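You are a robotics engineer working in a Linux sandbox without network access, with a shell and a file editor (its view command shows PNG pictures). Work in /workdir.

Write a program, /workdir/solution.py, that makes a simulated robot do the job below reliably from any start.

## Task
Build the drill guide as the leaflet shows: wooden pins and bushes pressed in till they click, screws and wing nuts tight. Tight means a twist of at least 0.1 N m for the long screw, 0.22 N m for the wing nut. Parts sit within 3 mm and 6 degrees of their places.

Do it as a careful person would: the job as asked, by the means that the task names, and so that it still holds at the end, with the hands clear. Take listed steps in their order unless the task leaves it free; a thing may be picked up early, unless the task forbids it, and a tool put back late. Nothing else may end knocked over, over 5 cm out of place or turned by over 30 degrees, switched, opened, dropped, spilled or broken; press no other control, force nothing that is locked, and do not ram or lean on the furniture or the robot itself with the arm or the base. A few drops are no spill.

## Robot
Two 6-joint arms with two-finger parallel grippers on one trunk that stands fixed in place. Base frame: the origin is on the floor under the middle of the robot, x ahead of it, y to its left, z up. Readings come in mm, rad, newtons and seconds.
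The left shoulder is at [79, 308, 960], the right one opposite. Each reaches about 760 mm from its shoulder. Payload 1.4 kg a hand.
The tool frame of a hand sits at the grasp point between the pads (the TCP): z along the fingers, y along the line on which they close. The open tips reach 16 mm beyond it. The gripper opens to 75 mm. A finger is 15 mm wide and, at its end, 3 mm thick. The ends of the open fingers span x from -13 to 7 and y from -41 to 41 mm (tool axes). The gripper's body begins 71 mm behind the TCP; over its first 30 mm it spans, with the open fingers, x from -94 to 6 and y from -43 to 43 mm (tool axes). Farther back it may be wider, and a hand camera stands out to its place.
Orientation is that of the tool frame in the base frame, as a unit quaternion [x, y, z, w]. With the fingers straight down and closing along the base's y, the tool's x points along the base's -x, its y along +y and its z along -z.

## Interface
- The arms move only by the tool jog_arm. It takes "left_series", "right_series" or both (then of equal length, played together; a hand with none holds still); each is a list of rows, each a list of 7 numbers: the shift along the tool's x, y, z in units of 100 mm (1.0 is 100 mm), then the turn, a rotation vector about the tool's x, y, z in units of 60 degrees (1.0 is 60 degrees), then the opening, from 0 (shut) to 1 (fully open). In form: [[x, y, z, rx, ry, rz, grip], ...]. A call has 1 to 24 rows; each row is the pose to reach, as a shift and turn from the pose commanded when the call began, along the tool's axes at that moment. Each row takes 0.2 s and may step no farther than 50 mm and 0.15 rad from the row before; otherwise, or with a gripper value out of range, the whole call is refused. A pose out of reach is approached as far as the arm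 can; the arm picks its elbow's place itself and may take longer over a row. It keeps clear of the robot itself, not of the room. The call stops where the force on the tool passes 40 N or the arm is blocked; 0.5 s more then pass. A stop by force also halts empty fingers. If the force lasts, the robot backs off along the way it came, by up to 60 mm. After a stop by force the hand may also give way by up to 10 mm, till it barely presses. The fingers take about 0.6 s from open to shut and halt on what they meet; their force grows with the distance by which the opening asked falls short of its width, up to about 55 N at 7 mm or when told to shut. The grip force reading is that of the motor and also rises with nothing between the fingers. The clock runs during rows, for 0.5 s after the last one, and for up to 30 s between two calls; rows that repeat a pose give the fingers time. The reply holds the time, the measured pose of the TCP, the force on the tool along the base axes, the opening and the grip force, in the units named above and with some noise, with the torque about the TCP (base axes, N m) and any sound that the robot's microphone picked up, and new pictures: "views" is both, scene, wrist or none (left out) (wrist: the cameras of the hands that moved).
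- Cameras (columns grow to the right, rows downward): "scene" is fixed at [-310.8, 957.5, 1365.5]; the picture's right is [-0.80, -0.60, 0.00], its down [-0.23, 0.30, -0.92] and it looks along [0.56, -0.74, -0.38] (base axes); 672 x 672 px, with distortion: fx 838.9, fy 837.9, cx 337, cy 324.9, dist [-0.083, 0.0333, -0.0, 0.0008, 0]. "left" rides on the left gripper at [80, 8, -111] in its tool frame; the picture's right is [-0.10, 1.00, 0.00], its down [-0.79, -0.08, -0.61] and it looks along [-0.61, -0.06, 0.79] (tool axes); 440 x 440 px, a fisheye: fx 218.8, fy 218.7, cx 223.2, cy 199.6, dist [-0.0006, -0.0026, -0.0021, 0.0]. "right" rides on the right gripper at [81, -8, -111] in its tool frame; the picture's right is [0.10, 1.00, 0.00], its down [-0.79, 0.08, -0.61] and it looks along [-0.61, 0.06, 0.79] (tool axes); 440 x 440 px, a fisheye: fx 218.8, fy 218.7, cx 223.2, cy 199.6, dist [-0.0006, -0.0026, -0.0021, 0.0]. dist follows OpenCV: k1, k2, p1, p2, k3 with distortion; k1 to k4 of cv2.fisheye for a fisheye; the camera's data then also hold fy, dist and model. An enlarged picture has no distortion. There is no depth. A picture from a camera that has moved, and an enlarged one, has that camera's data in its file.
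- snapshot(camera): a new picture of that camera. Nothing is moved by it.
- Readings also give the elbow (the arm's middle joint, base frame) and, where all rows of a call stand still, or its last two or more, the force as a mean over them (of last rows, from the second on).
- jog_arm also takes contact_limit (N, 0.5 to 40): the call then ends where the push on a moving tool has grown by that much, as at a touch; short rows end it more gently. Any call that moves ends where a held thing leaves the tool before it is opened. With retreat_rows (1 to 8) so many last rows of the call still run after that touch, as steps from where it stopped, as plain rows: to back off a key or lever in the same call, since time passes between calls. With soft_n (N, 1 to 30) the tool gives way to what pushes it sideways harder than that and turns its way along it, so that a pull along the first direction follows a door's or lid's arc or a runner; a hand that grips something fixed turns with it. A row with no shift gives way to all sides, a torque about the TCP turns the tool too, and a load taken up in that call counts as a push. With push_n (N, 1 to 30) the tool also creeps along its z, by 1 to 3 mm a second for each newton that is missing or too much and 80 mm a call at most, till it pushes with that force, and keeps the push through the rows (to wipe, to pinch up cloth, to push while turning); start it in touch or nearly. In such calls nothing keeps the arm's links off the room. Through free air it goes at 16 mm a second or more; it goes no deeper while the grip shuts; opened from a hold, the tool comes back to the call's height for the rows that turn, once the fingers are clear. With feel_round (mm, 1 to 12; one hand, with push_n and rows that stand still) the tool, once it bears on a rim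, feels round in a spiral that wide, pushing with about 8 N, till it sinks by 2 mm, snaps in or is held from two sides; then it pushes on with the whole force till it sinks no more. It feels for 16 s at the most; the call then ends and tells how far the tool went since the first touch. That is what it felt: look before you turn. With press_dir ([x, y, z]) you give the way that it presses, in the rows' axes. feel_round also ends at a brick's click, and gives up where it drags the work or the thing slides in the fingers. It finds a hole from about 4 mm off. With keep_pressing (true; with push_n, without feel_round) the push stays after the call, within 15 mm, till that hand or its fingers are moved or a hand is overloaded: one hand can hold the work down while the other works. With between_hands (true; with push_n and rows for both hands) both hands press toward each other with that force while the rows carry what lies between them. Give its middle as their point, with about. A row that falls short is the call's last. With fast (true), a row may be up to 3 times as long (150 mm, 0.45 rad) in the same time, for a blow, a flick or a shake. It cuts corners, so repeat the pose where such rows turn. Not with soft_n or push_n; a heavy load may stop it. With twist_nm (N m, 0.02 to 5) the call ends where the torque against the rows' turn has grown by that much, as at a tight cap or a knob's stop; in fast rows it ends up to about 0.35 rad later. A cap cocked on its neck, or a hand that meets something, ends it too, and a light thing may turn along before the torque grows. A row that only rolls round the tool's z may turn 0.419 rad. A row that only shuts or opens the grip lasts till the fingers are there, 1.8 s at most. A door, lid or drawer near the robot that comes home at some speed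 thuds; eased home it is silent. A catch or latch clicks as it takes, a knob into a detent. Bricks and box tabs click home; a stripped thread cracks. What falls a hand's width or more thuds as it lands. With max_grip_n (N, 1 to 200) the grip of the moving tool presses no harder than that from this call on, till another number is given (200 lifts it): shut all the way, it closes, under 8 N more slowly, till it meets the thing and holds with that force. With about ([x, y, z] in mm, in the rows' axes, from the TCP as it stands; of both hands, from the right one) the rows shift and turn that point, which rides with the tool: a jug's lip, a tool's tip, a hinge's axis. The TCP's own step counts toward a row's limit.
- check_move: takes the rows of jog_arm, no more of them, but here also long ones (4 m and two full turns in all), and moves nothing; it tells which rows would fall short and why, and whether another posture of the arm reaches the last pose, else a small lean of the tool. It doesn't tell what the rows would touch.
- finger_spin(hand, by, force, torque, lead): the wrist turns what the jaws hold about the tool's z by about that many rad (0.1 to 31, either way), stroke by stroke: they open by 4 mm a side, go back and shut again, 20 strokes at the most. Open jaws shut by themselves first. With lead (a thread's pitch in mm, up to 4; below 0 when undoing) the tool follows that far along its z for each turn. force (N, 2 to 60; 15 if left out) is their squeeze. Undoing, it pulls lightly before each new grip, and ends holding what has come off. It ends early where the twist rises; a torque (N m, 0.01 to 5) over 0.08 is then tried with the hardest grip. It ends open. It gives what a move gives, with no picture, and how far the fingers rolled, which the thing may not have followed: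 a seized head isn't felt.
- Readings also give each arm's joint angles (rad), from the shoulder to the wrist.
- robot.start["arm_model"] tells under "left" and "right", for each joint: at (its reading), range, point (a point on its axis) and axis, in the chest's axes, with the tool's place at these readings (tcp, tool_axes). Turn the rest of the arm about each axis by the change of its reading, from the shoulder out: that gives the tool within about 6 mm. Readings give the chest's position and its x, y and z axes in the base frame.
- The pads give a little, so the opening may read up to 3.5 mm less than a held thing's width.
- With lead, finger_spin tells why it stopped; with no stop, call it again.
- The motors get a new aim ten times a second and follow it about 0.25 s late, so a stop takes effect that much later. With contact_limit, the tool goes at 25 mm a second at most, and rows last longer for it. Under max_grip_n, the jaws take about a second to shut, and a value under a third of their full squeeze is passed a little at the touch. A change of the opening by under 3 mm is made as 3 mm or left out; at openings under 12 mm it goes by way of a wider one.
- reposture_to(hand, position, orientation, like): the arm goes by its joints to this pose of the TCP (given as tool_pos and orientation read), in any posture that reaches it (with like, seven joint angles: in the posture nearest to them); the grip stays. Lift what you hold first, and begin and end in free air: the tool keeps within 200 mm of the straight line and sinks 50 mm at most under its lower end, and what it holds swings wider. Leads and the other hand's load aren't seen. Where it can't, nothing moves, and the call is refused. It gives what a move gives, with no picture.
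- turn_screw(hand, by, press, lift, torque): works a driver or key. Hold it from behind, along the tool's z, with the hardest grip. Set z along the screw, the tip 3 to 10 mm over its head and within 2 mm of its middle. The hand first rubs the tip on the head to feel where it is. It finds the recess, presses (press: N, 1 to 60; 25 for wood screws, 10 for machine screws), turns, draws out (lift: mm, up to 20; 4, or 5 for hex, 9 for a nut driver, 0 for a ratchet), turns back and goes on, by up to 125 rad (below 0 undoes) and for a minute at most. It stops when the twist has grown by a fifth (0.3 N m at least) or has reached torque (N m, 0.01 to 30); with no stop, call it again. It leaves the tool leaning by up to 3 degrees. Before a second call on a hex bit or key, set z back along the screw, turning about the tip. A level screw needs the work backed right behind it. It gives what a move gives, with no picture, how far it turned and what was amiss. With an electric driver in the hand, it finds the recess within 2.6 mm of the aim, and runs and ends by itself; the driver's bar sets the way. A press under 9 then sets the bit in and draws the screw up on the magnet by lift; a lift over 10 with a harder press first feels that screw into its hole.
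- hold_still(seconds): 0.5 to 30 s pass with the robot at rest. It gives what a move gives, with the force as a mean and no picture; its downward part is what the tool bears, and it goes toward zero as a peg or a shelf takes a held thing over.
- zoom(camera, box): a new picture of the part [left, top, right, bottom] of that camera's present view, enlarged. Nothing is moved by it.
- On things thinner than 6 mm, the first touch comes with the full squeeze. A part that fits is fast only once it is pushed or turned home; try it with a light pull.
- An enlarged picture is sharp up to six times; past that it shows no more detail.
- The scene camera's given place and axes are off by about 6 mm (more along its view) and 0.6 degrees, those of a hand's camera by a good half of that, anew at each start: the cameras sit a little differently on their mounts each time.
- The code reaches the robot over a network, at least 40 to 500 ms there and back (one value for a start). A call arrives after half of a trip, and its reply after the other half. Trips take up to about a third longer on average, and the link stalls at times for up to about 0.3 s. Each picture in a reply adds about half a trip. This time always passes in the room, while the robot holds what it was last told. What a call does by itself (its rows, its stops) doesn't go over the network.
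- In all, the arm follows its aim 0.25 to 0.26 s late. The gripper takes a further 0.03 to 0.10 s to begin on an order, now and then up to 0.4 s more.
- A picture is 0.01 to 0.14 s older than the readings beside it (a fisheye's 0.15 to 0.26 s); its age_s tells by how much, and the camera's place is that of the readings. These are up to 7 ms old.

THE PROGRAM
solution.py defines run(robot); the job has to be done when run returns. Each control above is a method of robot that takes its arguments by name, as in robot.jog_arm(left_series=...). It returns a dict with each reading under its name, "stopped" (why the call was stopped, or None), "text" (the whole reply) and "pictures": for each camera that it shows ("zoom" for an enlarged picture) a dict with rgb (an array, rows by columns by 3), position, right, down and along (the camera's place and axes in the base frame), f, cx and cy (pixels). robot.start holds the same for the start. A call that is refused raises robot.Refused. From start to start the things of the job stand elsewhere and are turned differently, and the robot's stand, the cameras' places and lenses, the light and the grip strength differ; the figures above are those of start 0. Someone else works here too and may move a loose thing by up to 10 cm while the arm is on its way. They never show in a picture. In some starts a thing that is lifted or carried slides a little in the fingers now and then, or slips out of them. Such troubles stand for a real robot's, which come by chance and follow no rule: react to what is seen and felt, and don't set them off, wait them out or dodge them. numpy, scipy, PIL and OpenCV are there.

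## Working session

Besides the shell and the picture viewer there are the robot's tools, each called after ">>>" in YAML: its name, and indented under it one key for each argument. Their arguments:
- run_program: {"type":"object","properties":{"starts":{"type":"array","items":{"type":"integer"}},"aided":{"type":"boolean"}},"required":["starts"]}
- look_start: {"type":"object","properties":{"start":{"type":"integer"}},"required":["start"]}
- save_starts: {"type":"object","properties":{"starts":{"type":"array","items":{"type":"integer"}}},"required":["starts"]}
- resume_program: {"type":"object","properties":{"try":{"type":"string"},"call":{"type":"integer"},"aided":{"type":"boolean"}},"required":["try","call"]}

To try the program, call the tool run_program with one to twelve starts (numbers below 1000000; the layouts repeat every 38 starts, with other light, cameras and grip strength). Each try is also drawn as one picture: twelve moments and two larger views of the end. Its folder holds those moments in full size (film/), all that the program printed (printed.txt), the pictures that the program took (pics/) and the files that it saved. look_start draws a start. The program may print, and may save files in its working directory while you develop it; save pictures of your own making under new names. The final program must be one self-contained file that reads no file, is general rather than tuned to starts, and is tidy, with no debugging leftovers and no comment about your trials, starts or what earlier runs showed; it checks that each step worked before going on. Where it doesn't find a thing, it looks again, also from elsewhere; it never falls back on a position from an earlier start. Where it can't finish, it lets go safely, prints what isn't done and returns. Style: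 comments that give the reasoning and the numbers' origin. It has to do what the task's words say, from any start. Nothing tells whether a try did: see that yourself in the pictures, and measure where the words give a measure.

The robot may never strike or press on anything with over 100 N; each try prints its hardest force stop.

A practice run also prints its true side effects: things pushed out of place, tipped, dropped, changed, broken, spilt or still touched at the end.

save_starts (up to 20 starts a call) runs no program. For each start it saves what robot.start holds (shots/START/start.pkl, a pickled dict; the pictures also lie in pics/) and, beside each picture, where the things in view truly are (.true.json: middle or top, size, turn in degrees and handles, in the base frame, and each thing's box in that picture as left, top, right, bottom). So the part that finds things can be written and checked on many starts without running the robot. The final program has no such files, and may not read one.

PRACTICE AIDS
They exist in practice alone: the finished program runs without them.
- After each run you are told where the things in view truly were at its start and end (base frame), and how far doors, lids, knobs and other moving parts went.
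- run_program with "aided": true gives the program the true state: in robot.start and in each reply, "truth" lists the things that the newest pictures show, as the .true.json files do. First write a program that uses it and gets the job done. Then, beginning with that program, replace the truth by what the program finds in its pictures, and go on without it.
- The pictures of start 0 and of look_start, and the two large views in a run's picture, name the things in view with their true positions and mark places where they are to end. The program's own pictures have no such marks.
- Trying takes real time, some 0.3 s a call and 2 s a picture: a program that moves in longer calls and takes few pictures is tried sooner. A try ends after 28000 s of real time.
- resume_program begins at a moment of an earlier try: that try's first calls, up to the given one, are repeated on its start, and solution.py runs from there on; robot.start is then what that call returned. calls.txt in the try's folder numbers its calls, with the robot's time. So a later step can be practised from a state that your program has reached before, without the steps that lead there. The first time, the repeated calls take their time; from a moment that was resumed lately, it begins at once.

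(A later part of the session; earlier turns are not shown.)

```bash
cd /workdir && cat src/50_cell.py src/55_survey.py
```

```text
# ======================================================================================
# Keeping clear of things
# ======================================================================================

def with_margins(*groups):
    """Rows of (x, y, z, margin, side): side tells which finger a point moves with."""
    return np.vstack([np.c_[points, np.full(len(points), margin), np.full(len(points), side)]
                      for points, margin, side in groups])


# The farther from the fingertips, the less exactly a point's place is known.
SHUT = finger_pieces(0)
HAND_SKIN = with_margins((skin(SHUT[0], 3), 0, -1), (skin(SHUT[3], 3), 0, 1),
                         *[(skin(SHUT[i], 7), 1.5, side) for i, side in ((1, -1), (2, -1), (4, 1), (5, 1))],
                         *[(skin(piece, 11), 5, 0) for piece in HAND_PIECES + CAMERA_PIECES])
FINGER_SKIN = HAND_SKIN[HAND_SKIN[:, 4] != 0]
WRIST_SKIN = with_margins((skin(block((-40, 112), (-38, 38), (-40, 88)), 16), 10, 0))  # on the wrist pitch link


def finger_points(opening):
    return FINGER_SKIN[:, :3] + np.outer(FINGER_SKIN[:, 4], Y * opening / 2)


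class Thing:
    """A loose part: what kind it is, where it lies and, once it is built in, its seat."""

    def __init__(self, kind, T):
        self.kind, self.solid, self.pose, self.seat = kind, SOLIDS[kind], T, None

    @property
    def middle(self):
        return place(self.pose, self.solid.middle)


class Obstacles:
    """Convex pieces standing on the bench."""

    FIXED = [(faces_of(piece), piece.min(0), piece.max(0)) for piece in SUPPORTS + FURNITURE]

    def __init__(self, things, fixed=True):
        self.pieces = self.FIXED * fixed
        for thing in things:
            for faces, corners in zip(thing.solid.pieces, thing.solid.parts):
                corners = place(thing.pose, corners)
                self.pieces.append((faces @ inverse(thing.pose), corners.min(0), corners.max(0)))
        self.low, self.high = (np.array([piece[i] for piece in self.pieces]) for i in (1, 2))

    def clearance(self, points, margins=0.0, enough=12.0):
        """The least room that the points have beyond their margins, counted up to `enough`."""
        margins = np.broadcast_to(margins, len(points))
        reach = enough + margins.max()
        close = ((self.low < points.max(0) + reach) & (self.high > points.min(0) - reach)).all(1)
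        for i in np.nonzero(close)[0]:
            faces, low, high = self.pieces[i]
            near = ((points > low - reach) & (points < high + reach)).all(1)
            if near.any():
                enough = min(enough, ((points[near] @ faces[:, :3].T + faces[:, 3]).max(1) - margins[near]).min())
        return enough

    def around(self, arm, T, opening, load=None):
        """The room round a hand at T, and round the points (tool frame) of what it carries."""
        points = HAND_SKIN[:, :3] + np.outer(HAND_SKIN[:, 4], Y * opening / 2)
        wrist = shifted(chain(joints_for(shifted(T, -arm.base())))[3], arm.base())
        room = min(self.clearance(place(T, points), HAND_SKIN[:, 3]),
                   self.clearance(place(wrist, WRIST_SKIN[:, :3]), WRIST_SKIN[:, 3]))
        if T[0, 3] - arm.base()[0] < 290:
            room = min(room, arm.off_body(T) - 3)
        return room if load is None else min(room, self.clearance(place(T, load)))


class Cell:
    """The two arms and all that is known of the bench."""

    def __init__(self, robot):
        latest = dict(robot.start)
        self.left, self.right = self.arms = [Arm(robot, name, latest) for name in ("left", "right")]
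        self.things = []

    def all(self, kind):
        return [thing for thing in self.things if thing.kind == kind]

    def move(self, thing, T):
        """Takes up a new pose of a thing, and of all that is built onto it."""
        change = T @ inverse(thing.pose)
        whole = thing.kind == "board" or thing.seat
        for other in self.things:
            if other is thing or whole and (other.seat or other.kind == "board"):
                other.pose = change @ other.pose

    def obstacles(self, *without):
        held = [arm.held for arm in self.arms]
        return Obstacles([thing for thing in self.things if thing not in held + list(without)])

    def other(self, arm):
        return self.right if arm is self.left else self.left

    def home(self, arm):
        """Up and to its own side, where the arm is out of the other one's way."""
        return pose(arm.base() + (215, 40 * arm.side + 35, 20), hand_axes(0, 0))

    def park(self, arm):
        if gap(arm.pose(), self.home(arm))[0] > 25:
            self.travel(arm, self.home(arm), alone=False)

    def route(self, arm, start, goal):
        """Poses from start to goal: up, across by the joints, and down; as low as is free."""
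        obstacles = self.obstacles()
        load = arm.held and place(arm.hold, arm.held.solid.skin)

        def room(T):
            return obstacles.around(arm, T, arm.opening, load) if arm.slack(T) > 0 else -np.inf

        def raised(T, height, pull):
            inward = unit((arm.base() - T[:3, 3]) * (1, 1, 0))
            return shifted(T, Z * max(height - T[2, 3], 0) + inward * pull * (T[0, 3] > arm.errors[0] + 380))

        def straight(A, B):
            count = int(np.ceil(gap(A, B)[0] / 15))
            return [blend(A, B, (i + 1) / count) for i in range(count)]

        least = [min(6, room(T) - 0.5) for T in (start, goal)]
        lowest = min(start[2, 3], goal[2, 3])
        for rise, pull in sorted(itertools.product((0, 25, 50, 80, 120, 170, 230), (0, 25, 60, 120)), key=sum):
            up, down = (raised(T, lowest + rise, pull) for T in (start, goal))
            a, b = arm.joints(up), arm.joints(down)
            count = int(np.ceil(max(abs(b - a) @ (500, 500, 400, 220, 170, 45) / 45, abs(b - a).sum() / 0.17, 1)))
            across = [arm.true_pose(chain(a + (b - a) * (i + 1) / count)[-1]) for i in range(count)]
            legs = straight(start, up), across, straight(down, goal)
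            needs = least[0], 6 if count > 2 else min(least), least[1]
            if all(room(T) >= need for leg, need in zip(legs, needs) for T in leg):
                return [T for leg in legs for T in leg]
        raise Trouble(f"no free way for the {arm.name} hand")

    def travel(self, arm, goal, alone=True):
        if alone:
            self.park(self.other(arm))
        for _ in range(2):
            stopped = arm.follow(self.route(arm, arm.pose(), goal))
            if not stopped:
                return
        raise Trouble(f"the {arm.name} arm was stopped on its way: {stopped}")

    def viewpoint(self, arm, x, y, z, yaw, lean):
        """The asked pose, or one drawn back and leant forward till it is free and in reach."""
        obstacles = self.obstacles()
        for back in range(0, 200, 15):
            inward = unit((arm.base() - (x, y, z)) * (1, 1, 0))
            T = pose((x, y, z + back / 4) + back * inward, hand_axes(yaw, lean + back / 8))
            if arm.slack(T) > 0.08 and obstacles.around(arm, T, arm.opening) >= 12:
                return T
        return None


# ======================================================================================
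# The survey: where the arms stand, and how their readings are off
# ======================================================================================

# Hand poses (x, y, z, yaw, lean) that between them see all the mat from some 200 mm, and
# that spread each joint over the angles at which it will work.
VIEWPOINTS = {
    "left": [(410, 330, 850, 15, 0), (500, 340, 850, -10, 22), (440, 190, 870, 75, 25), (505, 200, 845, 0, 18),
             (400, 170, 850, -10, -5), (440, 200, 880, -95, -25), (510, 70, 850, -20, 20), (400, 20, 850, -25, 5),
             (450, 40, 870, -80, 30), (470, -20, 870, -35, 22)],
    "right": [(400, -470, 850, -15, 0), (520, -460, 850, 0, 20), (515, -340, 850, 10, 15), (400, -330, 850, 15, 0),
              (440, -170, 880, -70, 30), (400, -200, 880, 80, -15), (530, -160, 870, 5, 30), (410, -90, 860, 30, 5),
              (450, -20, 870, 25, 20), (400, 60, 870, 55, 10)],
}


def adjust(arms, sightings, poses):
    """Fits the arms' errors, and the flat poses of the loose things, to all sightings at once.

    A sighting is (view, name, points, pixels, normals, weights): points of the thing `name`
    (one in `poses`, the "bench" or the "hand") were seen at these pixels, measured along the
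    normals. The spread of the errors is the prior. Returns the median miss in pixels.
    """
    size = len(ERROR_SPREAD)
    first = {key: i * size for i, key in enumerate(arms)}
    first.update({name: len(arms) * size + 3 * i for i, name in enumerate(poses)})
    prior = np.r_[np.ones(len(arms) * size), np.full(3 * len(poses), 1e-6)]
    nudges = [flat_pose(*step[:2], 0, step[2] / 100) for step in 0.001 * np.eye(3)]
    for _ in range(8):
        errors = np.concatenate([arm.errors / ERROR_SPREAD for arm in arms] + [np.zeros(3 * len(poses))])
        normal_matrix, gradient, misses, cameras = np.diag(prior), prior * errors, [], {}
        for view, name, points, pixels, normals, weights in sightings:
            if view not in cameras:
                varied = view.arm.errors + 0.001 * np.eye(size + 1, size, -1) * ERROR_SPREAD
                cameras[view] = [inverse((np.eye(4) if name == "hand" else view.arm.flange(view.q, view.torques, e))
                                         @ view.arm.mount @ view.arm.seat(e)) for e in varied]
            T = poses.get(name, np.eye(4))
            variants = [back @ T for back in cameras[view]] + [cameras[view][0] @ T @ nudge for nudge in nudges]
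            miss, *others = (((project(view.lens, place(V, points)) - pixels) * normals).sum(1) for V in variants)
            slope = np.zeros((len(miss), len(prior)))
            slope[:, first[view.arm]:first[view.arm] + size] = (others[:size] - miss).T / 0.001
            if name in poses:
                slope[:, first[name]:first[name] + 3] = (others[size:] - miss).T / 0.001
            trust = weights / np.sqrt(1 + (miss / 0.5) ** 2)  # a far miss is likely a mismatch
            normal_matrix += slope.T * trust @ slope
            gradient += slope.T * trust @ miss
            misses.append(miss)
        change = -np.linalg.solve(normal_matrix, gradient)
        for arm in arms:
            arm.errors = arm.errors + change[first[arm]:first[arm] + size] * ERROR_SPREAD
        for name in poses:
            x, y, yaw = change[first[name]:first[name] + 3]
            poses[name] = poses[name] @ flat_pose(x, y, 0, yaw / 100)
    return np.median(abs(np.concatenate(misses)))


def hole_sighting(view, name, holes, pixels):
    """Hole centres as a sighting: each is measured across and down the picture."""
    return (view, name, np.repeat(holes, 2, 0), np.repeat(pixels, 2, 0),
            np.tile(np.eye(2), (len(holes), 1)), np.full(2 * len(holes), 4.0))


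def find_bench(cell):
    """Looks for the racks from above all tall things; that tells roughly where the arms stand."""
    arm = cell.left
    for x, y in ((400, 230), (440, 300), (350, 130), (440, 130), (350, 350)):
        arm.follow(arm.line(pose((x, y, 965), hand_axes(0, 3)), 40), wait=3)
        view = arm.snapshot()
        found = find_pattern(view, dark_spots(view), RACK_HOLES, RACK_HOLES[0, 2], 7, yaw_limit=0.5)
        if found:
            adjust([arm], [hole_sighting(view, "bench", *found[1:])], {})
            cell.right.errors[:2] = arm.errors[:2]
            return
    raise Trouble("the racks are nowhere to be seen")


def commonest(poses):
    """The pose that most of the others agree with."""
    return max(poses, key=lambda A: sum(gap(A, B)[0] < 25 and gap(A, B)[1] < 0.2 for B in poses))


def find_slab(views, kind):
    """The rough pose of the board (pale wood) or the fence (dark wood), from a plan of its colour."""
    solid = SOLIDS[kind]
    red, green, blue = cv2.GaussianBlur(mosaic(views, MAT + 20)[0], (0, 0), 1.5).transpose(2, 0, 1)
    if kind == "board":
        likely = (red - blue > 0.12) & (red - green < 0.3) & (green > 0.1)
    else:
        likely = (red - green > 0.12) & (red - green < 0.65) & (green < 0.05)
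    likely = cv2.resize((likely & (PLAN_Y < 330)).astype(np.float32), None, fx=0.5, fy=0.5, interpolation=cv2.INTER_AREA)
    x, y = np.mgrid[-200:201:2, -200:201:2]
    best = []
    for yaw in np.radians(np.arange(-45, 45, 1.5)):
        beyond = np.maximum(abs(x * np.cos(yaw) + y * np.sin(yaw)) - solid.high[0],
                            abs(y * np.cos(yaw) - x * np.sin(yaw)) - solid.high[1])
        template = np.where(beyond < 0, 1, np.where(beyond < 14, -0.8, 0)).astype(np.float32)
        score = cv2.filter2D(likely, -1, template, borderType=cv2.BORDER_CONSTANT) / (beyond < 0).sum()
        i, j = np.unravel_index(score.argmax(), score.shape)
        best.append((score[i, j], PLAN_X[2 * i], PLAN_Y[2 * j], MAT, yaw))
    return flat_pose(*max(best)[1:]) if max(best)[0] > 0.3 else None


def edge_sightings(view, poses, rough):
    """Matches the edges of all big things. rough: first shift the whole scene onto the picture."""
    solids = {"bench": (BENCH, np.eye(4)), **{name: (SOLIDS[name], T) for name, T in poses.items()}}
    offset = np.eye(4)
    if rough:
        scene = Solid.joined(solids.values())
        scene.middle = view.on_plane(np.array([[220.0, 110.0]]), MAT)[0]
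        offset = search(scene, [offset], [view], grid(26, 2), most=400)[0]
        offset = fit(scene, offset, [view], freedom(4 * np.eye(3), 0.02 * np.eye(3)), 4)[0]
    sightings = []
    for name, (solid, T) in solids.items():
        cover = [(other, offset @ there) for other, there in solids.values() if other is not solid]
        points, normals = visible_edges(solid, offset @ T, view, cover, 400)
        near = view.scale(place(T, points)) > 0.6
        points, normals = points[near], normals[near]
        if len(points) >= 8:
            pixels = view.pixels(place(offset @ T, points))
            way, worth = nearest_edges(view, pixels, normals, 1.5)
            sightings.append((view, name, points, pixels + way[:, None] * normals, normals, worth ** 2))
    return sightings


def finger_sightings(arm):
    """The fingertips at two openings: the known way between them tells how far off they are."""
    sightings, offset = [], np.eye(4)
    for opening in (14, 45, 75):
        tips = Solid(finger_pieces(arm.grip(opening))[::3], spacing=0.6)
        tips.samples = tips.samples[tips.samples[:, 2] > -6]
        view = arm.close_up(place(arm.pose(), tips.samples[:, :3]), 8)
        T = search(tips, [view.tool @ offset], [view], grid(2 if sightings else 10, 0.7, *view.pose[:3, :2].T), None)[0]
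        T, support = fit(tips, T, [view], freedom(4 * np.eye(3)), 2, None)
        if support < 0.4:
            raise Trouble(f"the {arm.name} camera does not show its fingertips")
        offset = inverse(view.tool) @ T
        points, normals = visible_edges(tips, T, view, None)
        pixels = view.pixels(place(T, points))
        way, worth = nearest_edges(view, pixels, normals, 1.5)
        sightings.append((view, "hand", points, pixels + way[:, None] * normals, normals, worth ** 2))
    return sightings


def survey(cell):
    """Takes pictures all over the mat, and of the fingertips against the pale board."""
    find_bench(cell)
    views, fingers = [], []
    for arm in cell.arms:
        for viewpoint in VIEWPOINTS[arm.name]:
            T = cell.viewpoint(arm, *viewpoint)
            if T is not None:
                cell.travel(arm, T)
                views.append(arm.snapshot())
        cell.travel(arm, cell.viewpoint(arm, 500, 60 * arm.side - 112, 850, -25 * arm.side, 15))
        fingers += finger_sightings(arm)
    return views, fingers


def calibrate(cell, views, fingers):
    """Calibrates both arms: first on the patterns of holes, then on all edges of the big things.

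    Returns the poses of board, fence and plate.
    """
    sightings, plates = [], []
    for view in views:
        spots = dark_spots(view)
        racks = find_pattern(view, spots, RACK_HOLES, RACK_HOLES[0, 2], 7, yaw_limit=0.3)
        plate = find_pattern(view, spots, PLATE_HOLES, MAT + 12, 9)
        if racks and np.linalg.norm(place(racks[0], RACK_HOLES[5, :3]) - RACK_HOLES[5, :3]) < 60:
            sightings.append(hole_sighting(view, "bench", *racks[1:]))
        if plate:
            sightings.append(hole_sighting(view, "plate", *plate[1:]))
            plates.append(plate[0])
    poses = {"plate": commonest(plates)} if plates else {}
    adjust(cell.arms, sightings + fingers, poses)
    for view in views:
        view.update()
    for kind in ("board", "fence"):
        T = find_slab(views, kind)
        if T is not None:
            guesses = [T @ flat_pose(0, 0, 0, yaw) for yaw in np.radians(np.arange(-5, 5.1, 1))]
            T = search(SOLIDS[kind], guesses, views, grid(16, 2), most=200)[0]
            poses[kind] = fit(SOLIDS[kind], T, views, freedom((5 * X, 5 * Y), (0.03 * Z,)), 3)[0]
    for rough in (True, True, False, False):
        sightings = [sighting for view in views for sighting in edge_sightings(view, poses, rough)]
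        miss = adjust(cell.arms, sightings + fingers, poses)
        for view in views:
            view.update()
    return poses, miss, sightings
```

```bash
cd /workdir && cat src/60_parts.py src/65_grasps.py
```

```text
# ======================================================================================
# Finding the loose parts
# ======================================================================================

# The tilts (degrees from upright) at which each kind can rest: on an end, on its side,
# on head and tip, or leaning on something.
TILTS = {
    "blue bush": (0, 25, 48, 72, 90, 180), "red bush": (0, 25, 48, 72, 90, 180),
    "index pin": (0, 30, 55, 75, 90, 180), "screw": (86, 70, 100), "pin": (90, 0),
    "wing nut": (90, 0, 120, 180), "stop block": (0,), "washer": (0,), "fence": (0,), "plate": (0,),
}
ROUND = {"blue bush", "red bush", "index pin", "screw", "pin", "washer"}


def floor_at(cell, points, *without):
    """The height of what lies under each point: table, mat, or a slab lying on the mat."""
    on_mat = (points[:, 0] > MAT_X[0]) & (points[:, 1] > MAT_Y[0]) & (points[:, 1] < MAT_Y[1])
    height = np.where(on_mat, MAT, TABLE)
    for thing in cell.things:
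        if thing.kind in ("board", "fence", "plate") and thing not in without:
            corners = thing.solid.parts[0]
            local = place(inverse(thing.pose), points)
            top = thing.pose[2, 3] + corners[:, 2].max()
            above = (abs(local[:, :2]) < corners[:, :2].max(0)).all(1) & (points[:, 2] > top - 6)
            height = np.where(above, np.maximum(height, top), height)
    return height


def resting(cell, kind, middle, tilt, yaw, *without):
    """A part tilted about its y axis, turned (degrees), and let down at a place till it touches."""
    solid = SOLIDS[kind]
    T = pose(middle, turn(Z * np.radians(yaw)) @ turn(Y * np.radians(tilt))) @ pose(-solid.middle)
    corners = place(T, solid.corners)
    floor = floor_at(cell, corners * (1, 1, 0) + Z * middle[2], *without)
    return shifted(T, Z * (floor - corners[:, 2]).max())


def rest_poses(cell, kind, middle, *without):
    """All the ways in which a part may rest about a place."""
    step = {"screw": 5, "stop block": 6}.get(kind, 15)
    poses = []
    for tilt in TILTS[kind]:
        level = tilt % 180 == 0
        yaws = [0] if level and kind in ROUND else range(0, 180 if level else 360, step)
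        poses += [resting(cell, kind, middle, tilt, yaw, *without) for yaw in yaws]
    return poses


def tilt_of(T):
    return np.degrees(np.arccos(np.clip(T[2, 2], -1, 1)))


def resting_freedom(kind, T):
    """How a resting part's pose is uncertain. Its height is known about as well as the camera's."""
    turns = [] if kind in ROUND else [0.15 * Z]
    if 10 < tilt_of(T) < 170:
        turns = [0.15 * Z, 0.1 * unit(np.cross(Z, T[:3, 2]))] + ([] if kind in ROUND else [0.12 * T[:3, 2]])
    return freedom((4 * X, 4 * Y, 0.6 * Z), turns)


def neighbours(cell, thing, middle, reach=70):
    """What may hide a part at this place, for `cover`."""
    near = [other for other in cell.things if other is not thing
            and np.linalg.norm(other.middle - middle) < other.solid.radius + reach]
    return [(other.solid, other.pose) for other in near] + [(RACK_SHAPES, np.eye(4))]


def recognise(cell, kind, middle, views, shifts, thing=None):
    """The rest pose near a place that the pictures bear out best, and how well they do."""
    solid, cover = SOLIDS[kind], neighbours(cell, thing, middle)
    guesses = rest_poses(cell, kind, middle, thing) + ([thing.pose] if thing else [])
    guesses = search(solid, guesses, views, shifts, cover, keep=5)
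    fits = [fit(solid, T, views, resting_freedom(kind, T), 2, cover) for T in guesses]
    return max(fits, key=lambda result: result[1])


def peaks(values, spacing, least, most):
    """The highest values of a plan, a spacing apart, with their places."""
    values, found = values.copy(), []
    while len(found) < most and values.max() > least:
        i, j = np.unravel_index(values.argmax(), values.shape)
        found.append((values[i, j], np.array([PLAN_X[i], PLAN_Y[j], MAT + 10])))
        cv2.circle(values, (int(j), int(i)), spacing, 0, -1)
    return found


def disc(size):
    return cv2.getStructuringElement(cv2.MORPH_ELLIPSE, (size, size))


def gleams(plan, seen):
    """0 to 1 for bare metal: it is bluer than the mat, and has narrow highlights, as no shadow has."""
    # What runs on for 70 mm along x or y is the mat's edge or grain, so it is taken away.
    odd = [plan - median_filter(plan[::2, ::2], size).repeat(2, 0).repeat(2, 1)[:, :len(PLAN_Y)]
           for size in ((35, 1, 1), (1, 35, 1))]
    hue = np.min([cv2.GaussianBlur(d @ (-0.4, -0.6, 1), (0, 0), 0.8) for d in odd], 0)
    narrow = cv2.morphologyEx(np.float32(np.where(seen, plan[..., 1], 3)), cv2.MORPH_TOPHAT, disc(9))
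    highlight = np.min([narrow] + [abs(d[..., 1]) for d in odd], 0)
    seen = seen & (PLAN_X[:, None] > MAT_X[0] + 1) & (PLAN_Y > MAT_Y[0] + 3) & (plan @ (-1, 0, 1) < 0.5)
    return np.float32(np.clip(np.maximum(hue, 0) / 0.07 + highlight / 0.3 - 0.2, 0, 1) * seen)


def likely_places(cell, kind, views, most):
    """Where a plan shows the colour of this kind or, for bare metal, a gleam of its shape."""
    known = [place(thing.pose, part) for thing in cell.things for part in thing.solid.parts]
    plan, seen = mosaic(views, MAT + (4 if kind == "screw" else 10), known + FURNITURE)
    red, green, blue = plan.transpose(2, 0, 1)
    if kind in ("wing nut", "washer"):
        return peaks(cv2.GaussianBlur(gleams(plan, seen), (0, 0), 7), 28, 0.15, most)
    if kind == "screw":
        values, streaks = gleams(plan, seen), []
        x, y = np.mgrid[-20:21, -20:21]
        for yaw in np.radians(np.arange(0, 180, 12)):
            along, across = abs(x * np.cos(yaw) + y * np.sin(yaw)), abs(y * np.cos(yaw) - x * np.sin(yaw))
            bar, flanks = (along < 17) & (across < 2.6), (along < 14) & (across > 6) & (across < 12)
            streaks.append(cv2.filter2D(values, -1, np.float32(bar / bar.sum() - 1.5 * flanks / flanks.sum())))
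        return peaks(np.max(streaks, 0), 22, 0.12, most)
    colour = {"blue bush": np.minimum(blue - red - 0.45, blue - green - 0.15),
              "index pin": np.minimum(green - blue - 0.65, 0.4 - red + green),
              "pin": np.minimum(red - blue - 0.25, green)}.get(kind, red - green - 0.55) > 0
    # Stop blocks and red bushes differ in size: only a block, its hole filled, holds a 31 mm disc.
    wide = cv2.morphologyEx(np.uint8(binary_fill_holes(colour)), cv2.MORPH_OPEN, disc(31))
    colour = wide if kind == "stop block" else colour & (cv2.dilate(wide, disc(25)) == 0)
    size = 12 if kind == "stop block" else 5
    return peaks(cv2.GaussianBlur(np.float32(colour), (0, 0), size), 3 * size, 0.2, most)


def best_views(views, point, count=3):
    around = point + circle(12, 0, count=6)
    merit = [view.shows(around).mean() ** 2 * view.scale(point) * unit(view.eye - point)[2] for view in views]
    return [views[i] for i in np.argsort(merit)[::-1][:count] if merit[i] > 0.6 * max(merit) > 0]


def find_parts(cell, kind, count, views):
    """Up to `count` parts of a kind that the cell does not know of yet, the clearest first."""
    found = []
    for likeness, middle in likely_places(cell, kind, views, count + 3):
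        chosen = best_views(views, middle)
        if chosen:
            T, support = recognise(cell, kind, middle, chosen, grid(10, 1.5))
            found.append((likeness * support, T))
    things = []
    for _, T in sorted(found, key=lambda result: -result[0]):
        thing = Thing(kind, T)
        if all(np.linalg.norm(thing.middle - other.middle) > 14 for other in things + cell.things):
            things.append(thing)
    return things[:count]


# ======================================================================================
# Choosing grasps
# ======================================================================================

# Where the pads take a part: the height on its axis, the axis along which they close, the
# width there, and how much worse that is than the first choice. A grip from end to end
# cannot set a part upright; it serves to fetch one that lies awkwardly.
BUSH_GRIPS = [(17, Y, 18, 0), (10.5, Z, 21, 3)]
GRIPS = {
    "pin": [(36, Y, 10, 0), (22, Y, 10, 1), (22, Z, 44, 3)],
    "blue bush": BUSH_GRIPS, "red bush": BUSH_GRIPS,
    "index pin": [(31, Y, 20, 0), (20.5, Z, 41, 4)],
    "screw": [(26, Y, 6, 0), (20, Y, 6, 0.4), (39.5, Y, 11, 3), (21, Z, 42, 4)],
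    "wing nut": [(15, Y, 38, 0), (5, Z, 10, 3)],
    "washer": [(1, Y, 24, 0)],
    "stop block": [(13, Y, 36, 0), (13, X, 49, 0.3)],
    "fence": [(12, X, 30, 0)], "plate": [(7.5, X, 50, 0)],
}
# Where on the pads (x and z of the tool), and how much worse: low parts get only a corner.
PADS = [(0, 10, 0), (0, 12.5, 0.3), (3, 13, 0.6), (-3, 13, 0.6), (4.3, 14, 1.2), (-4, 14, 1.2)]
LEANS = np.arange(-45, 70, 6)
SPINS = np.array([flat_pose(0, 0, 0, angle) for angle in np.radians(np.arange(0, 360, 15))])


def strain(arm, T):
    """How awkward tool poses (a stack) are; infinite where they are out of reach.

    At a lean of 15 degrees the fingertips are straight under the wrist, which suits pushing
    and turning. Near a joint's limit or a straight elbow the arm settles less exactly.
    """
    slack = arm.slack(T)
    lean = np.degrees(np.arctan2(-T[..., 2, 0], -T[..., 2, 2]))
    cost = ((lean - 15) / 30) ** 2 + (T[..., 2, 1] / 0.3) ** 2 + 3 * np.maximum(1 - slack / 0.45, 0) ** 2
    return np.where(np.minimum(slack, arm.slack(pose(25 * Z) @ T)) > 0.04, cost, np.inf)


def cramp(obstacles, arm, T, opening):
    """How tight it is round a hand that comes down to T. Its tips may get close to what is below."""
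    if obstacles.around(arm, T, opening) < 0.2:
        return np.inf
    room = min(obstacles.around(arm, shifted(T, height * Z), opening) for height in (3, 20))
    return 3 * max(1 - room / 3, 0) ** 2 if room > 0.2 else np.inf


def flips(kind, T):
    """The poses in which a part looks the same as at T, spins of round parts aside."""
    axes = {"stop block": (X, Y, Z), "fence": (Z,), "wing nut": (Z,), "pin": (Y,), "washer": (Y,)}.get(kind, ())
    return [T] + [T @ swung(np.eye(4), SOLIDS[kind].middle, np.pi * axis) for axis in axes]


def nearest_alike(kind, T, other):
    """Of the poses in which a part looks as at T, the one that is turned least from another."""
    if kind not in ROUND:
        return min(flips(kind, T), key=lambda A: gap(A, other)[1])
    T = max(flips(kind, T), key=lambda A: A[:3, 2] @ other[:3, 2])
    mix = T[:3, :2].T @ other[:3, :2]
    return T @ flat_pose(0, 0, 0, np.arctan2(mix[1, 0] - mix[0, 1], mix[0, 0] + mix[1, 1]))


class Places:
    """The poses in which a part may be put down, each with how much worse it is than the best."""

    def __init__(self, cell, thing, poses, costs=0.0, early=0.0):
        """early: the hand may let go that much (mm) before the part is down."""
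        self.poses, self.costs = np.array(poses), np.broadcast_to(costs, len(poses))
        self.obstacles, self.early = cell.obstacles(thing), early

    def best(self, arm, hold, opening):
        """The cost and the pose of the best one for this hold, or infinity and None."""
        tools = pose(Z * self.early) @ self.poses @ inverse(hold)
        costs, best = strain(arm, tools) + self.costs, (np.inf, None)
        for i in np.argsort(costs)[:30]:
            if costs[i] >= best[0]:
                break
            cost = costs[i] + cramp(self.obstacles, arm, tools[i], opening)
            best = (cost, self.poses[i]) if cost < best[0] else best
        return best


class Grasp:
    """An arm, the pose of its tool and its opening, and the part's pose in the shut fingers."""

    def __init__(self, arm, T, opening, width, hold, cost):
        self.arm, self.pose, self.opening, self.width, self.hold, self.cost = arm, T, opening, width, hold, cost


def closing_frames(kind, T, axis):
    """The part's like poses whose closing axis is near enough to level, each with that axis."""
    frames = flips(kind, T)
    if (kind in ROUND or kind == "wing nut") and 15 < tilt_of(T) < 165:
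        # The pads roll a lying nut level, and a round part is the same at any roll.
        frames = [A @ flat_pose(0, 0, 0, np.arctan(A[2, 1] / (A[2, 0] + 1e-9))) for A in frames]
    if kind in ROUND and axis is Y:
        pairs = [(A @ spin, 1) for A in frames for spin in SPINS]
    else:
        pairs = itertools.product(frames, (1, -1))
    return [(A, sign * A[:3, :3] @ axis) for A, sign in pairs if abs(A[2, :3] @ axis) < 0.55]


def candidates(thing, skews):
    """All grasps of a part: tool poses, the part's poses once gripped, widths and costs.

    A skew is an angle by which the closing fingers turn the part on the mat.
    """
    rows = []
    leant = [(pose(axes=turn(-Y * np.radians(lean))) @ pose((-x, 0, -z)), cost) for lean in LEANS for x, z, cost in PADS]
    for (height, axis, width, cost), skew in itertools.product(GRIPS[thing.kind], skews):
        aligned = swung(thing.pose, place(thing.pose, Z * height), Z * np.radians(skew))
        for A, closing in closing_frames(thing.kind, aligned, axis):
            across = unit(np.cross(closing, -Z))
            upright = pose(place(A, Z * height), np.c_[across, closing, np.cross(across, closing)])
            rows += [(upright @ offset, A, width, cost + worse + abs(skew) / 8) for offset, worse in leant]
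    return map(np.array, zip(*rows))


def choose_grasp(cell, thing, places, skews=(0,)):
    """The best grasp with which a part can be both taken and put in one of the places, or None."""
    obstacles, itself = cell.obstacles(thing), Obstacles([thing], fixed=False)
    alone = Obstacles([Thing(thing.kind, np.eye(4))], fixed=False)
    tools, parts, widths, costs = candidates(thing, skews)
    lowest = (tools[:, 2, :3] @ np.vstack(SHUT).T).min(1) + tools[:, 2, 3] - abs(tools[:, 2, 1]) * widths / 2
    costs = np.where(lowest > floor_at(cell, thing.middle[None], thing)[0] - 1, costs, np.inf)
    priors = np.array([costs + strain(arm, tools) for arm in cell.arms])
    best, least, placing = None, np.inf, {}
    for side, i in zip(*np.unravel_index(np.argsort(priors, None), priors.shape)):
        if priors[side, i] >= least:
            break
        arm, T, width, hold = cell.arms[side], tools[i], widths[i], inverse(tools[i]) @ parts[i]
        key = (side, *np.rint(hold[:3] * (20, 20, 20, 1)).flat)
        if key not in placing:
            pinches = alone.clearance(place(inverse(hold), finger_points(width + 1.5))) < 0.3
            placing[key] = np.inf if pinches else places.best(arm, hold, width + 6)[0]
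        for extra, worse in ((10, 0), (6, 0.5), (22, 0.5), (34, 1)):
            cost, opening = priors[side, i] + placing[key] + worse, min(width + extra, 75)
            if cost < least and itself.clearance(place(T, finger_points(opening))) > 2.4:
                cost += cramp(obstacles, arm, T, opening)
                if cost < least:
                    best, least = Grasp(arm, T, opening, width, hold, cost), cost
    return best
```

```bash
cd /workdir && cat src/70_handling.py src/75_seating.py; cat dev/ex.py; cat solution.py; cat build.py
```

```text
# ======================================================================================
# Taking and putting
# ======================================================================================

HOVER = 22.0  # mm over a grasp: the fingers do not hide the part yet
SLABS = ("board", "fence", "plate")


def slab_fit(solid, T, views, cover=(), reach=3.0, pivot=None):
    return fit(solid, T, views, freedom((3 * X, 3 * Y, 0.4 * Z), (0.02 * Z,)), reach, cover, pivot)


def look_at(cell, arm, thing):
    """Updates a part's pose from close by. False where it is not there."""
    if thing.kind in SLABS:
        view, cover = arm.snapshot(), neighbours(cell, thing, thing.middle)
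        guesses = [thing.pose @ flat_pose(0, 0, 0, yaw) for yaw in np.radians((-3, -1.5, 0, 1.5, 3))]
        T = search(thing.solid, guesses, [view], grid(8, 1.5), cover, most=200)[0]
        T, support = slab_fit(thing.solid, T, [view], cover)
    else:
        view = arm.close_up(place(thing.pose, thing.solid.corners), 12)
        T, support = recognise(cell, thing.kind, thing.middle, [view], view_grid(view, thing.middle, 9, 0.8, 0.55), thing)
    note("look", thing.kind, (view, thing.solid, T), support, place(T, thing.solid.middle) - thing.middle, tilt_of(T))
    if support > 0.45:
        thing.pose = nearest_alike(thing.kind, T, thing.pose)
    return support > 0.45


def come_down(arm, goal, floor):
    """Lowers the open hand to a grasp. Near the floor it goes by touch: friction leaves z 4 mm uncertain."""
    arm.follow(arm.line(shifted(goal, 4 * Z), 6))
    arm.trim(shifted(goal, 4 * Z), up=4.5)
    room = place(goal, finger_points(arm.opening))[:, 2].min() - floor
    if room < 2.5:
        lower(arm, goal, room + 4, 1.8)
    else:
        lower(arm, goal, 0, 2.5)


def lower(arm, goal, depth, most, free=None):
    """Goes down past `goal` by up to `depth`, holding its x and y, till something bears `most` N.

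    free is the force that is read with nothing borne. Returns how far below the goal the tool
    has come, and that force.
    """
    readings = [arm.bearing()]
    for _ in range(30):
        miss, zero = goal[:3, 3] - arm.pose()[:3, 3], np.median(readings[:3]) if free is None else free
        load = readings[-1] - zero
        note("lower", miss, load)
        if miss[2] > depth - 0.7 or load > most:
            break
        across = np.clip(miss * (0.7, 0.7, 0), -2, 2)
        # In free air a step of the aim goes straight down; in touch it has to be a straight force.
        stopped = (arm.nudge(push=min(1.5 + load / 3, 0.7 + most - load), wait=1) if load > 1.8
                   else arm.nudge(across - Z * min(depth - miss[2], 2.0 if miss[2] < 3 else 4.0), wait=1))
        if stopped:
            raise Trouble(f"the {arm.name} hand was stopped on its way down: {stopped}")
        readings.append(arm.bearing())
    return goal[2, 3] - arm.pose()[2, 3], zero


def rise(arm, height):
    """Straight up, slowly at first, as the fingers or the part may still be between things."""
    start = arm.pose()
    steps = [shifted(start, Z * dz) for dz in np.arange(3, height + 1, 4.0)]
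    return arm.follow([T for T in steps if arm.slack(T) > 0] or [start])


def take(cell, thing, grasp):
    """Takes a part with a planned grasp. False where the part turns out to lie otherwise."""
    arm, expected = grasp.arm, thing.pose
    arm.opening = grasp.opening
    cell.travel(arm, shifted(grasp.pose, HOVER * Z))
    if not look_at(cell, arm, thing):
        raise Lost(thing)
    goal = thing.pose @ inverse(expected) @ grasp.pose
    if gap(goal, grasp.pose)[0] > 8 or gap(goal, grasp.pose)[1] > 0.12 or np.isinf(cramp(cell.obstacles(thing), arm, shifted(goal, 1.5 * Z), arm.opening)):
        return False
    come_down(arm, goal, floor_at(cell, thing.middle[None], thing)[0])
    before = arm.pose()
    width = arm.grip(0)
    note("grip", width, grasp.width, (inverse(goal) @ before)[:3, 3], (inverse(before) @ arm.pose())[:3, 3])
    if not grasp.width - 4 < width < grasp.width + 2.5:
        let_go(cell, arm, grasp.opening)
        return False
    # The pads centre the part; along and across them it is where the hand came to rest.
    arm.held, arm.hold = thing, pose((inverse(arm.pose()) @ goal)[:3, 3] * (1, 0, 1)) @ grasp.hold
    rise(arm, 28)
    return True


def let_go(cell, arm, opening):
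    arm.relax()
    arm.grip(opening)
    if arm.held:
        arm.held.pose, arm.held = arm.pose() @ arm.hold, None
    rise(arm, HOVER)


def look_in_hand(arm, view):
    """Updates the hold: a part may have turned or slid down between the pads."""
    solid, T = arm.held.solid, view.tool @ arm.hold
    closing = view.tool[:3, 1]
    level = unit(np.cross(closing, Z))
    pad = place(view.tool, 11 * Z)
    free = freedom((2.5 * Z, 0.6 * level, 0.5 * closing), (0.06 * closing, 0.015 * level, 0.02 * Z))
    guesses = [swung(T, pad, closing * np.radians(angle)) for angle in (0, -3, 3, -6, 6)]
    shifts = np.array([up * Z + side * closing for up in np.arange(-7, 7.1, 0.5) for side in (-1, -0.5, 0, 0.5, 1)])
    T, support = fit(solid, search(solid, guesses, [view], shifts, most=200)[0], [view], free, 1.2, pivot=pad)
    note("in hand", arm.held.kind, (view, solid, T), support, (T - view.tool @ arm.hold)[:3, 3], np.degrees(turn_vector(inverse(arm.hold) @ inverse(view.tool) @ T)))
    arm.hold = inverse(view.tool) @ T
    return support


# ======================================================================================
# Setting a part into its seat
# ======================================================================================

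class Seat:
    """Where a part belongs, in the board's frame.

    travel: how far it goes down after it has met the rim of its hole, or the top of its peg.
    caught: from that depth on it cannot tip out any more. early: how much sooner than at the
    bottom the hand may let go.
    """

    def __init__(self, kind, position, travel, caught, early):
        self.kind, self.local, self.travel, self.caught, self.early = kind, pose(position), travel, caught, early

    def poses(self, cell):
        """All poses in which the part is right."""
        T = cell.all("board")[0].pose @ self.local
        return T @ SPINS if self.kind in ROUND or self.kind == "wing nut" else np.array(flips(self.kind, T))


# The leaflet's steps 2 to 10, in its order.
SEATS = ([Seat("pin", (40, y, 9), 12, 4.5, 2) for y in (48, -48)]
         + [Seat("fence", (40, 0, 21), 32, 6, 1), Seat("plate", (30, 0, 41), 12, 4, 1)]
         + [Seat("screw", (40, y, 15), 38, 8, 24) for y in (80, -80)]
         + [Seat("red bush" if i % 2 else "blue bush", (17, 96 - 32 * i, 43), 10, 4.5, 3) for i in range(7)]
         + [Seat("stop block", (0, y, 21), 29, 5, 1) for y in (156, -156)]
         + [Seat("washer", (0, y, 41), 9, 3, 4) for y in (156, -156)]
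         + [Seat("wing nut", (0, y, 43), 7, 1.5, 3) for y in (156, -156)]
         + [Seat("index pin", (41, 0, 43), 10, 4, 2)])
ON_PLATE = ("screw", "blue bush", "red bush", "index pin")


def sight_work(cell, kind, views, point, rise=1.0, reach=7.0):
    """Fits what a part of this kind is set onto; the whole work is moved with it.

    Only what is rigid with the part's seat is fitted; all else just hides things.
    rise: how uncertain (mm) the height is. Returns how well the pictures bear the fit out.
    """
    rigid = ("plate",) if kind in ON_PLATE else ("board", "pin", "fence")
    members = [thing for thing in cell.things if thing.kind in rigid and (thing.seat or thing.kind == "board")]
    solid = Solid.joined([(thing.solid, inverse(members[0].pose) @ thing.pose) for thing in members])
    solid.middle = place(inverse(members[0].pose), point)
    arm = views[0].arm
    if arm.held:
        arm.held.pose = views[0].tool @ arm.hold
    cover = [(thing.solid, thing.pose) for thing in cell.things if thing not in members
             and np.linalg.norm(thing.middle - point) < thing.solid.radius + 90]
    T = members[0].pose
    T = search(solid, [T], views, view_grid(views[-1], point, reach, reach / 8, rise / 2), cover, most=200)[0]
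    T, support = fit(solid, T, views, freedom((3 * X, 3 * Y, rise * Z), (0.012 * Z,)), reach / 4, cover)
    note("work", kind, (views[-1], solid, T), support, place(T, solid.middle) - point, np.degrees(heading(T[:3, 0])))
    if support > 0.45:
        cell.move(members[0], T)
    return support


def slide(arm, goal, way, free, caught):
    """Slides the part along `way` over the place `goal`, bearing lightly, till it drops in.

    The arm is a soft spring. Where the part sticks or meets a wall, the aim runs ahead of it;
    12 mm of that are some 3 N. Returns whether it is in, with the aim taken back.
    """
    start, sent, depth = arm.pose()[:3, 3], np.zeros(3), 0
    for _ in range(24):
        here = arm.pose()[:3, 3]
        miss, wound = (goal[:3, 3] - here) * (1, 1, 0), (sent - here + start) * (1, 1, 0)
        depth, load = goal[2, 3] - here[2], arm.bearing() - free
        note("slide", miss @ way, miss @ np.cross(Z, way), depth, load, wound @ way)
        if depth > caught or miss @ way < -4 or wound @ way > 12:
            break
        step = way * np.clip(miss @ way - 1, 1.5, 3) + np.clip(0.7 * (miss - (miss @ way) * way), -1, 1)
        arm.nudge(step, push=np.clip(0.5 * (3 - load), -1, 1), rows=2, wait=0)
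        sent += step
    arm.nudge(-0.8 * wound, rows=2, wait=0)
    return depth > caught


def set_in(cell, arm, seat, target):
    """Sets the held part into its seat, in the pose `target`. Returns how deep it has gone.

    One camera cannot tell a hole that is lower from one that is nearer. So the part is first
    set down beside its seat: in touch, a picture tells the way to the seat exactly. Tilted a
    little that way, the part then dips its leading edge in as it slides over.
    """
    board, thing = cell.all("board")[0], arm.held
    local = inverse(board.pose) @ target

    def entry():
        return shifted(board.pose @ local, seat.travel * Z)

    def mouth(way=np.zeros(3)):
        T = entry()
        return swung(T, place(T, thing.solid.middle) * (1, 1, 0) + Z * lowest(), TILT * np.cross(Z, way)) @ inverse(arm.hold)

    def lowest():
        return place(entry(), thing.solid.corners)[:, 2].min()

    def picture():
        return arm.close_up(place(arm.pose() @ arm.hold, thing.solid.corners), 16)

    way = unit((mouth() @ arm.eye() - entry())[:3, 3] * (1, 1, 0))
    cell.travel(arm, shifted(mouth(), 10 * Z - ASIDE * way))
    views = [arm.snapshot(), picture()]
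    look_in_hand(arm, views[1])
    sight_work(cell, thing.kind, views, entry()[:3, 3])
    beside = shifted(mouth(way), -ASIDE * way)
    arm.follow(arm.line(shifted(beside, 3 * Z), 3))
    free = lower(arm, beside, 10, 2.2)[1]
    view = picture()
    look_in_hand(arm, view)
    ray = entry()[:3, 3] - view.eye
    cell.move(board, shifted(board.pose, ray / ray[2] * (place(arm.pose() @ arm.hold, thing.solid.corners)[:, 2].min() - lowest())))
    sight_work(cell, thing.kind, [view], entry()[:3, 3], rise=0.01, reach=3)
    level = arm.pose()[2, 3]
    for aside in (0, 0, 0.7, -0.7, 1.4, -1.4):
        goal = shifted(mouth(way), aside * np.cross(Z, way))
        goal[2, 3] = level
        if slide(arm, goal, way, free, seat.caught):
            break
        way = -way
    note("slid", aside, level - arm.pose()[2, 3], (picture(),))
    goal = pose((*arm.pose()[:2, 3], level), mouth()[:3, :3])
    return lower(arm, goal, seat.travel + 3, 5, free)[0]


def reach_for(cell, point, tip, opening, *without):
    """The arm, and its pose, that puts a point of the tool on a point of the bench most easily."""
    obstacles, best = cell.obstacles(*without), (np.inf, None, None)
    axes = [hand_axes(yaw, lean) for yaw in range(-120, 121, 15) for lean in range(-15, 46, 5)]
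    tools = np.array([pose(point - R @ tip, R) for R in axes])
    for arm in cell.arms:
        costs = strain(arm, tools)
        for i in np.argsort(costs)[:40]:
            if costs[i] < best[0]:
                best = min(best, (costs[i] + cramp(obstacles, arm, tools[i], opening), arm, tools[i]), key=lambda b: b[0])
    if best[1] is None:
        raise Trouble(f"no hand gets at the place {point.round()}")
    return best[1:]


def measure(cell, arm, thing, seat):
    """How high (mm) a part stands over its seat, and how well the picture shows it there."""
    board = cell.all("board")[0]
    local = inverse(board.pose) @ nearest_alike(thing.kind, board.pose @ seat.local, thing.pose)
    thing.pose = board.pose @ local
    view = arm.close_up(place(thing.pose, thing.solid.corners), 14)
    sight_work(cell, thing.kind, [view], thing.pose[:3, 3] + seat.travel * Z)
    home, cover = board.pose @ local, neighbours(cell, thing, thing.middle)
    T = search(thing.solid, [home], [view], np.outer(np.arange(-2, seat.travel + 1, 0.4), Z), cover, most=200)[0]
    free = freedom((3 * Z, 0.3 * X, 0.3 * Y), (0.02 * X, 0.02 * Y))
    thing.pose, support = fit(thing.solid, T, [view], free, 1, cover, pivot=home[:3, 3] + seat.travel * Z)
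    note("high", (view, thing.solid, thing.pose), support, (thing.pose - home)[:3, 3])
    return (thing.pose - home)[2, 3], support


def press(cell, thing, seat, force):
    """Presses on a part's top with the fingertips."""
    opening, tip = 9 if "bush" in thing.kind else 0, np.array([2, 0, 16])

    def top():
        return place(thing.pose, thing.solid.high[2] * Z)

    arm, T = reach_for(cell, top(), tip, opening, thing)
    arm.opening = 24
    cell.travel(arm, shifted(T, 12 * Z))
    measure(cell, arm, thing, seat)
    arm.grip(opening)
    T = shifted(T, top() - place(T, tip))
    arm.follow(arm.line(shifted(T, 3 * Z), 4))
    arm.trim(shifted(T, 3 * Z), 1.0, 5)
    free = lower(arm, T, 8, 2.2)[1]
    for _ in range(16):
        load = arm.bearing() - free
        note("push", (arm.pose() - T)[:3, 3], load, arm.latest["text"].count("heard"))
        if load > force or arm.nudge(push=min(4, force + 1.5 - load), rows=2, wait=0):
            break
    note("pressed", (arm.close_up([top(), top() - 20 * Z], 16),))
    arm.follow([blend(arm.pose(), shifted(T, 12 * Z), share) for share in (0.3, 0.6, 1)])
    arm.grip(24)
    return measure(cell, arm, thing, seat)


TILT, ASIDE = 0.0, 6.0


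"""dev-only: restore a saved cell in a resumed run; notes go to the printout and to picture sheets"""
import sys,time,pickle; sys.path.insert(0,'/workdir/dev')
import main
from main import *
from rec import *
from dbg import draw,sheet
np.set_printoptions(precision=1,suppress=True,linewidth=170)
IMS=[]; STATE={'quiet':()}
def note(*what):
    out=[]; pics=[]
    for w in what:
        if isinstance(w,tuple) and len(w) and isinstance(w[0],View): pics.append(w)
        elif isinstance(w,(float,np.floating)): out.append('%.2f'%w)
        else: out.append(str(w))
    r=STATE.get('r'); line=f"[{r.n if r else ''}] "+' '.join(out)
    for w in pics:
        items=[(w[i],w[i+1],c) for i,c in zip(range(1,len(w),2),((0,255,0),(255,0,255),(0,255,255)))]
        IMS.append(cv2.resize(draw(w[0],items,text=line[:50]),(440,440))); line+=f' #{len(IMS)-1}'
        cv2.imwrite(f'n{len(IMS)-1:03d}.jpg',IMS[-1][...,::-1]); 
        if STATE.get('views') and len(w)>1:
            v=copy.copy(w[0]); v.field=None; v.arm=None; pickle.dump((what[:2] if isinstance(what[1],str) else what[:1],v,w[2]),open(f'v{len(IMS)-1:03d}.pk','wb'))
        if STATE.get('lean'): IMS[-1]=None
    if r: r.log.write('  NOTE '+line+'\n'); r.log.flush()
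    if what[0] not in STATE['quiet']: print(line)
main.note=note
def restore(robot,path,n=None):
    d=pickle.load(open(path,'rb')); cell=d['cell']; r=Rec(robot,n or d['n']); STATE['r']=r
    latest=cell.left.latest; latest.update(robot.start)
    for a in cell.arms:
        a.robot=r; a.latest=latest
        if n or not d.get('aims'): a.anchor()
    for t in cell.things: t.solid=SOLIDS[t.kind]; t.seat=getattr(t,'seat',None)
    return cell,r,d
def keep(cell,name,**kw):
    r=cell.left.robot; lat=cell.left.latest; pics=lat.pop('pictures',None); save(dict(cell=cell,n=r.n,aims=True,**kw),name+'.pk'); note('state',name,'call',r.n)
def desc(T): return np.r_[T[:3,3],np.degrees(turn_vector(T))]
def extra(arm):
    t=arm.latest['text']; return [l[:110] for l in t.split('\n') if not l.startswith(('left_','right_','chest','time','left joints','right joints','stops so far'))]
def kinds(cell,kind): return [t for t in cell.things if t.kind==kind]
import sys; sys.path.insert(0,'/workdir/dev')
from ex import *
STATE['quiet']=('lower','look','grip','slide','work'); STATE['views']=True
def run(robot):
  try:
    cell,r,d=restore(robot,'/workdir/runs/036_start1/b0.pk'); board=kinds(cell,'board')[0]; pin=kinds(cell,'pin')[0]
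    for f in (4,9,15,22,30):
        press(cell,pin,SEATS[0],f); keep(cell,f'p{f}')
  finally: sheet(IMS,7,'m.png')
import glob,sys
src=''.join(open(f).read() for f in sorted(glob.glob('/workdir/src/[0-9]*.py')))
open('/workdir/dev/main.py','w').write(src.rstrip()+'\n')
```

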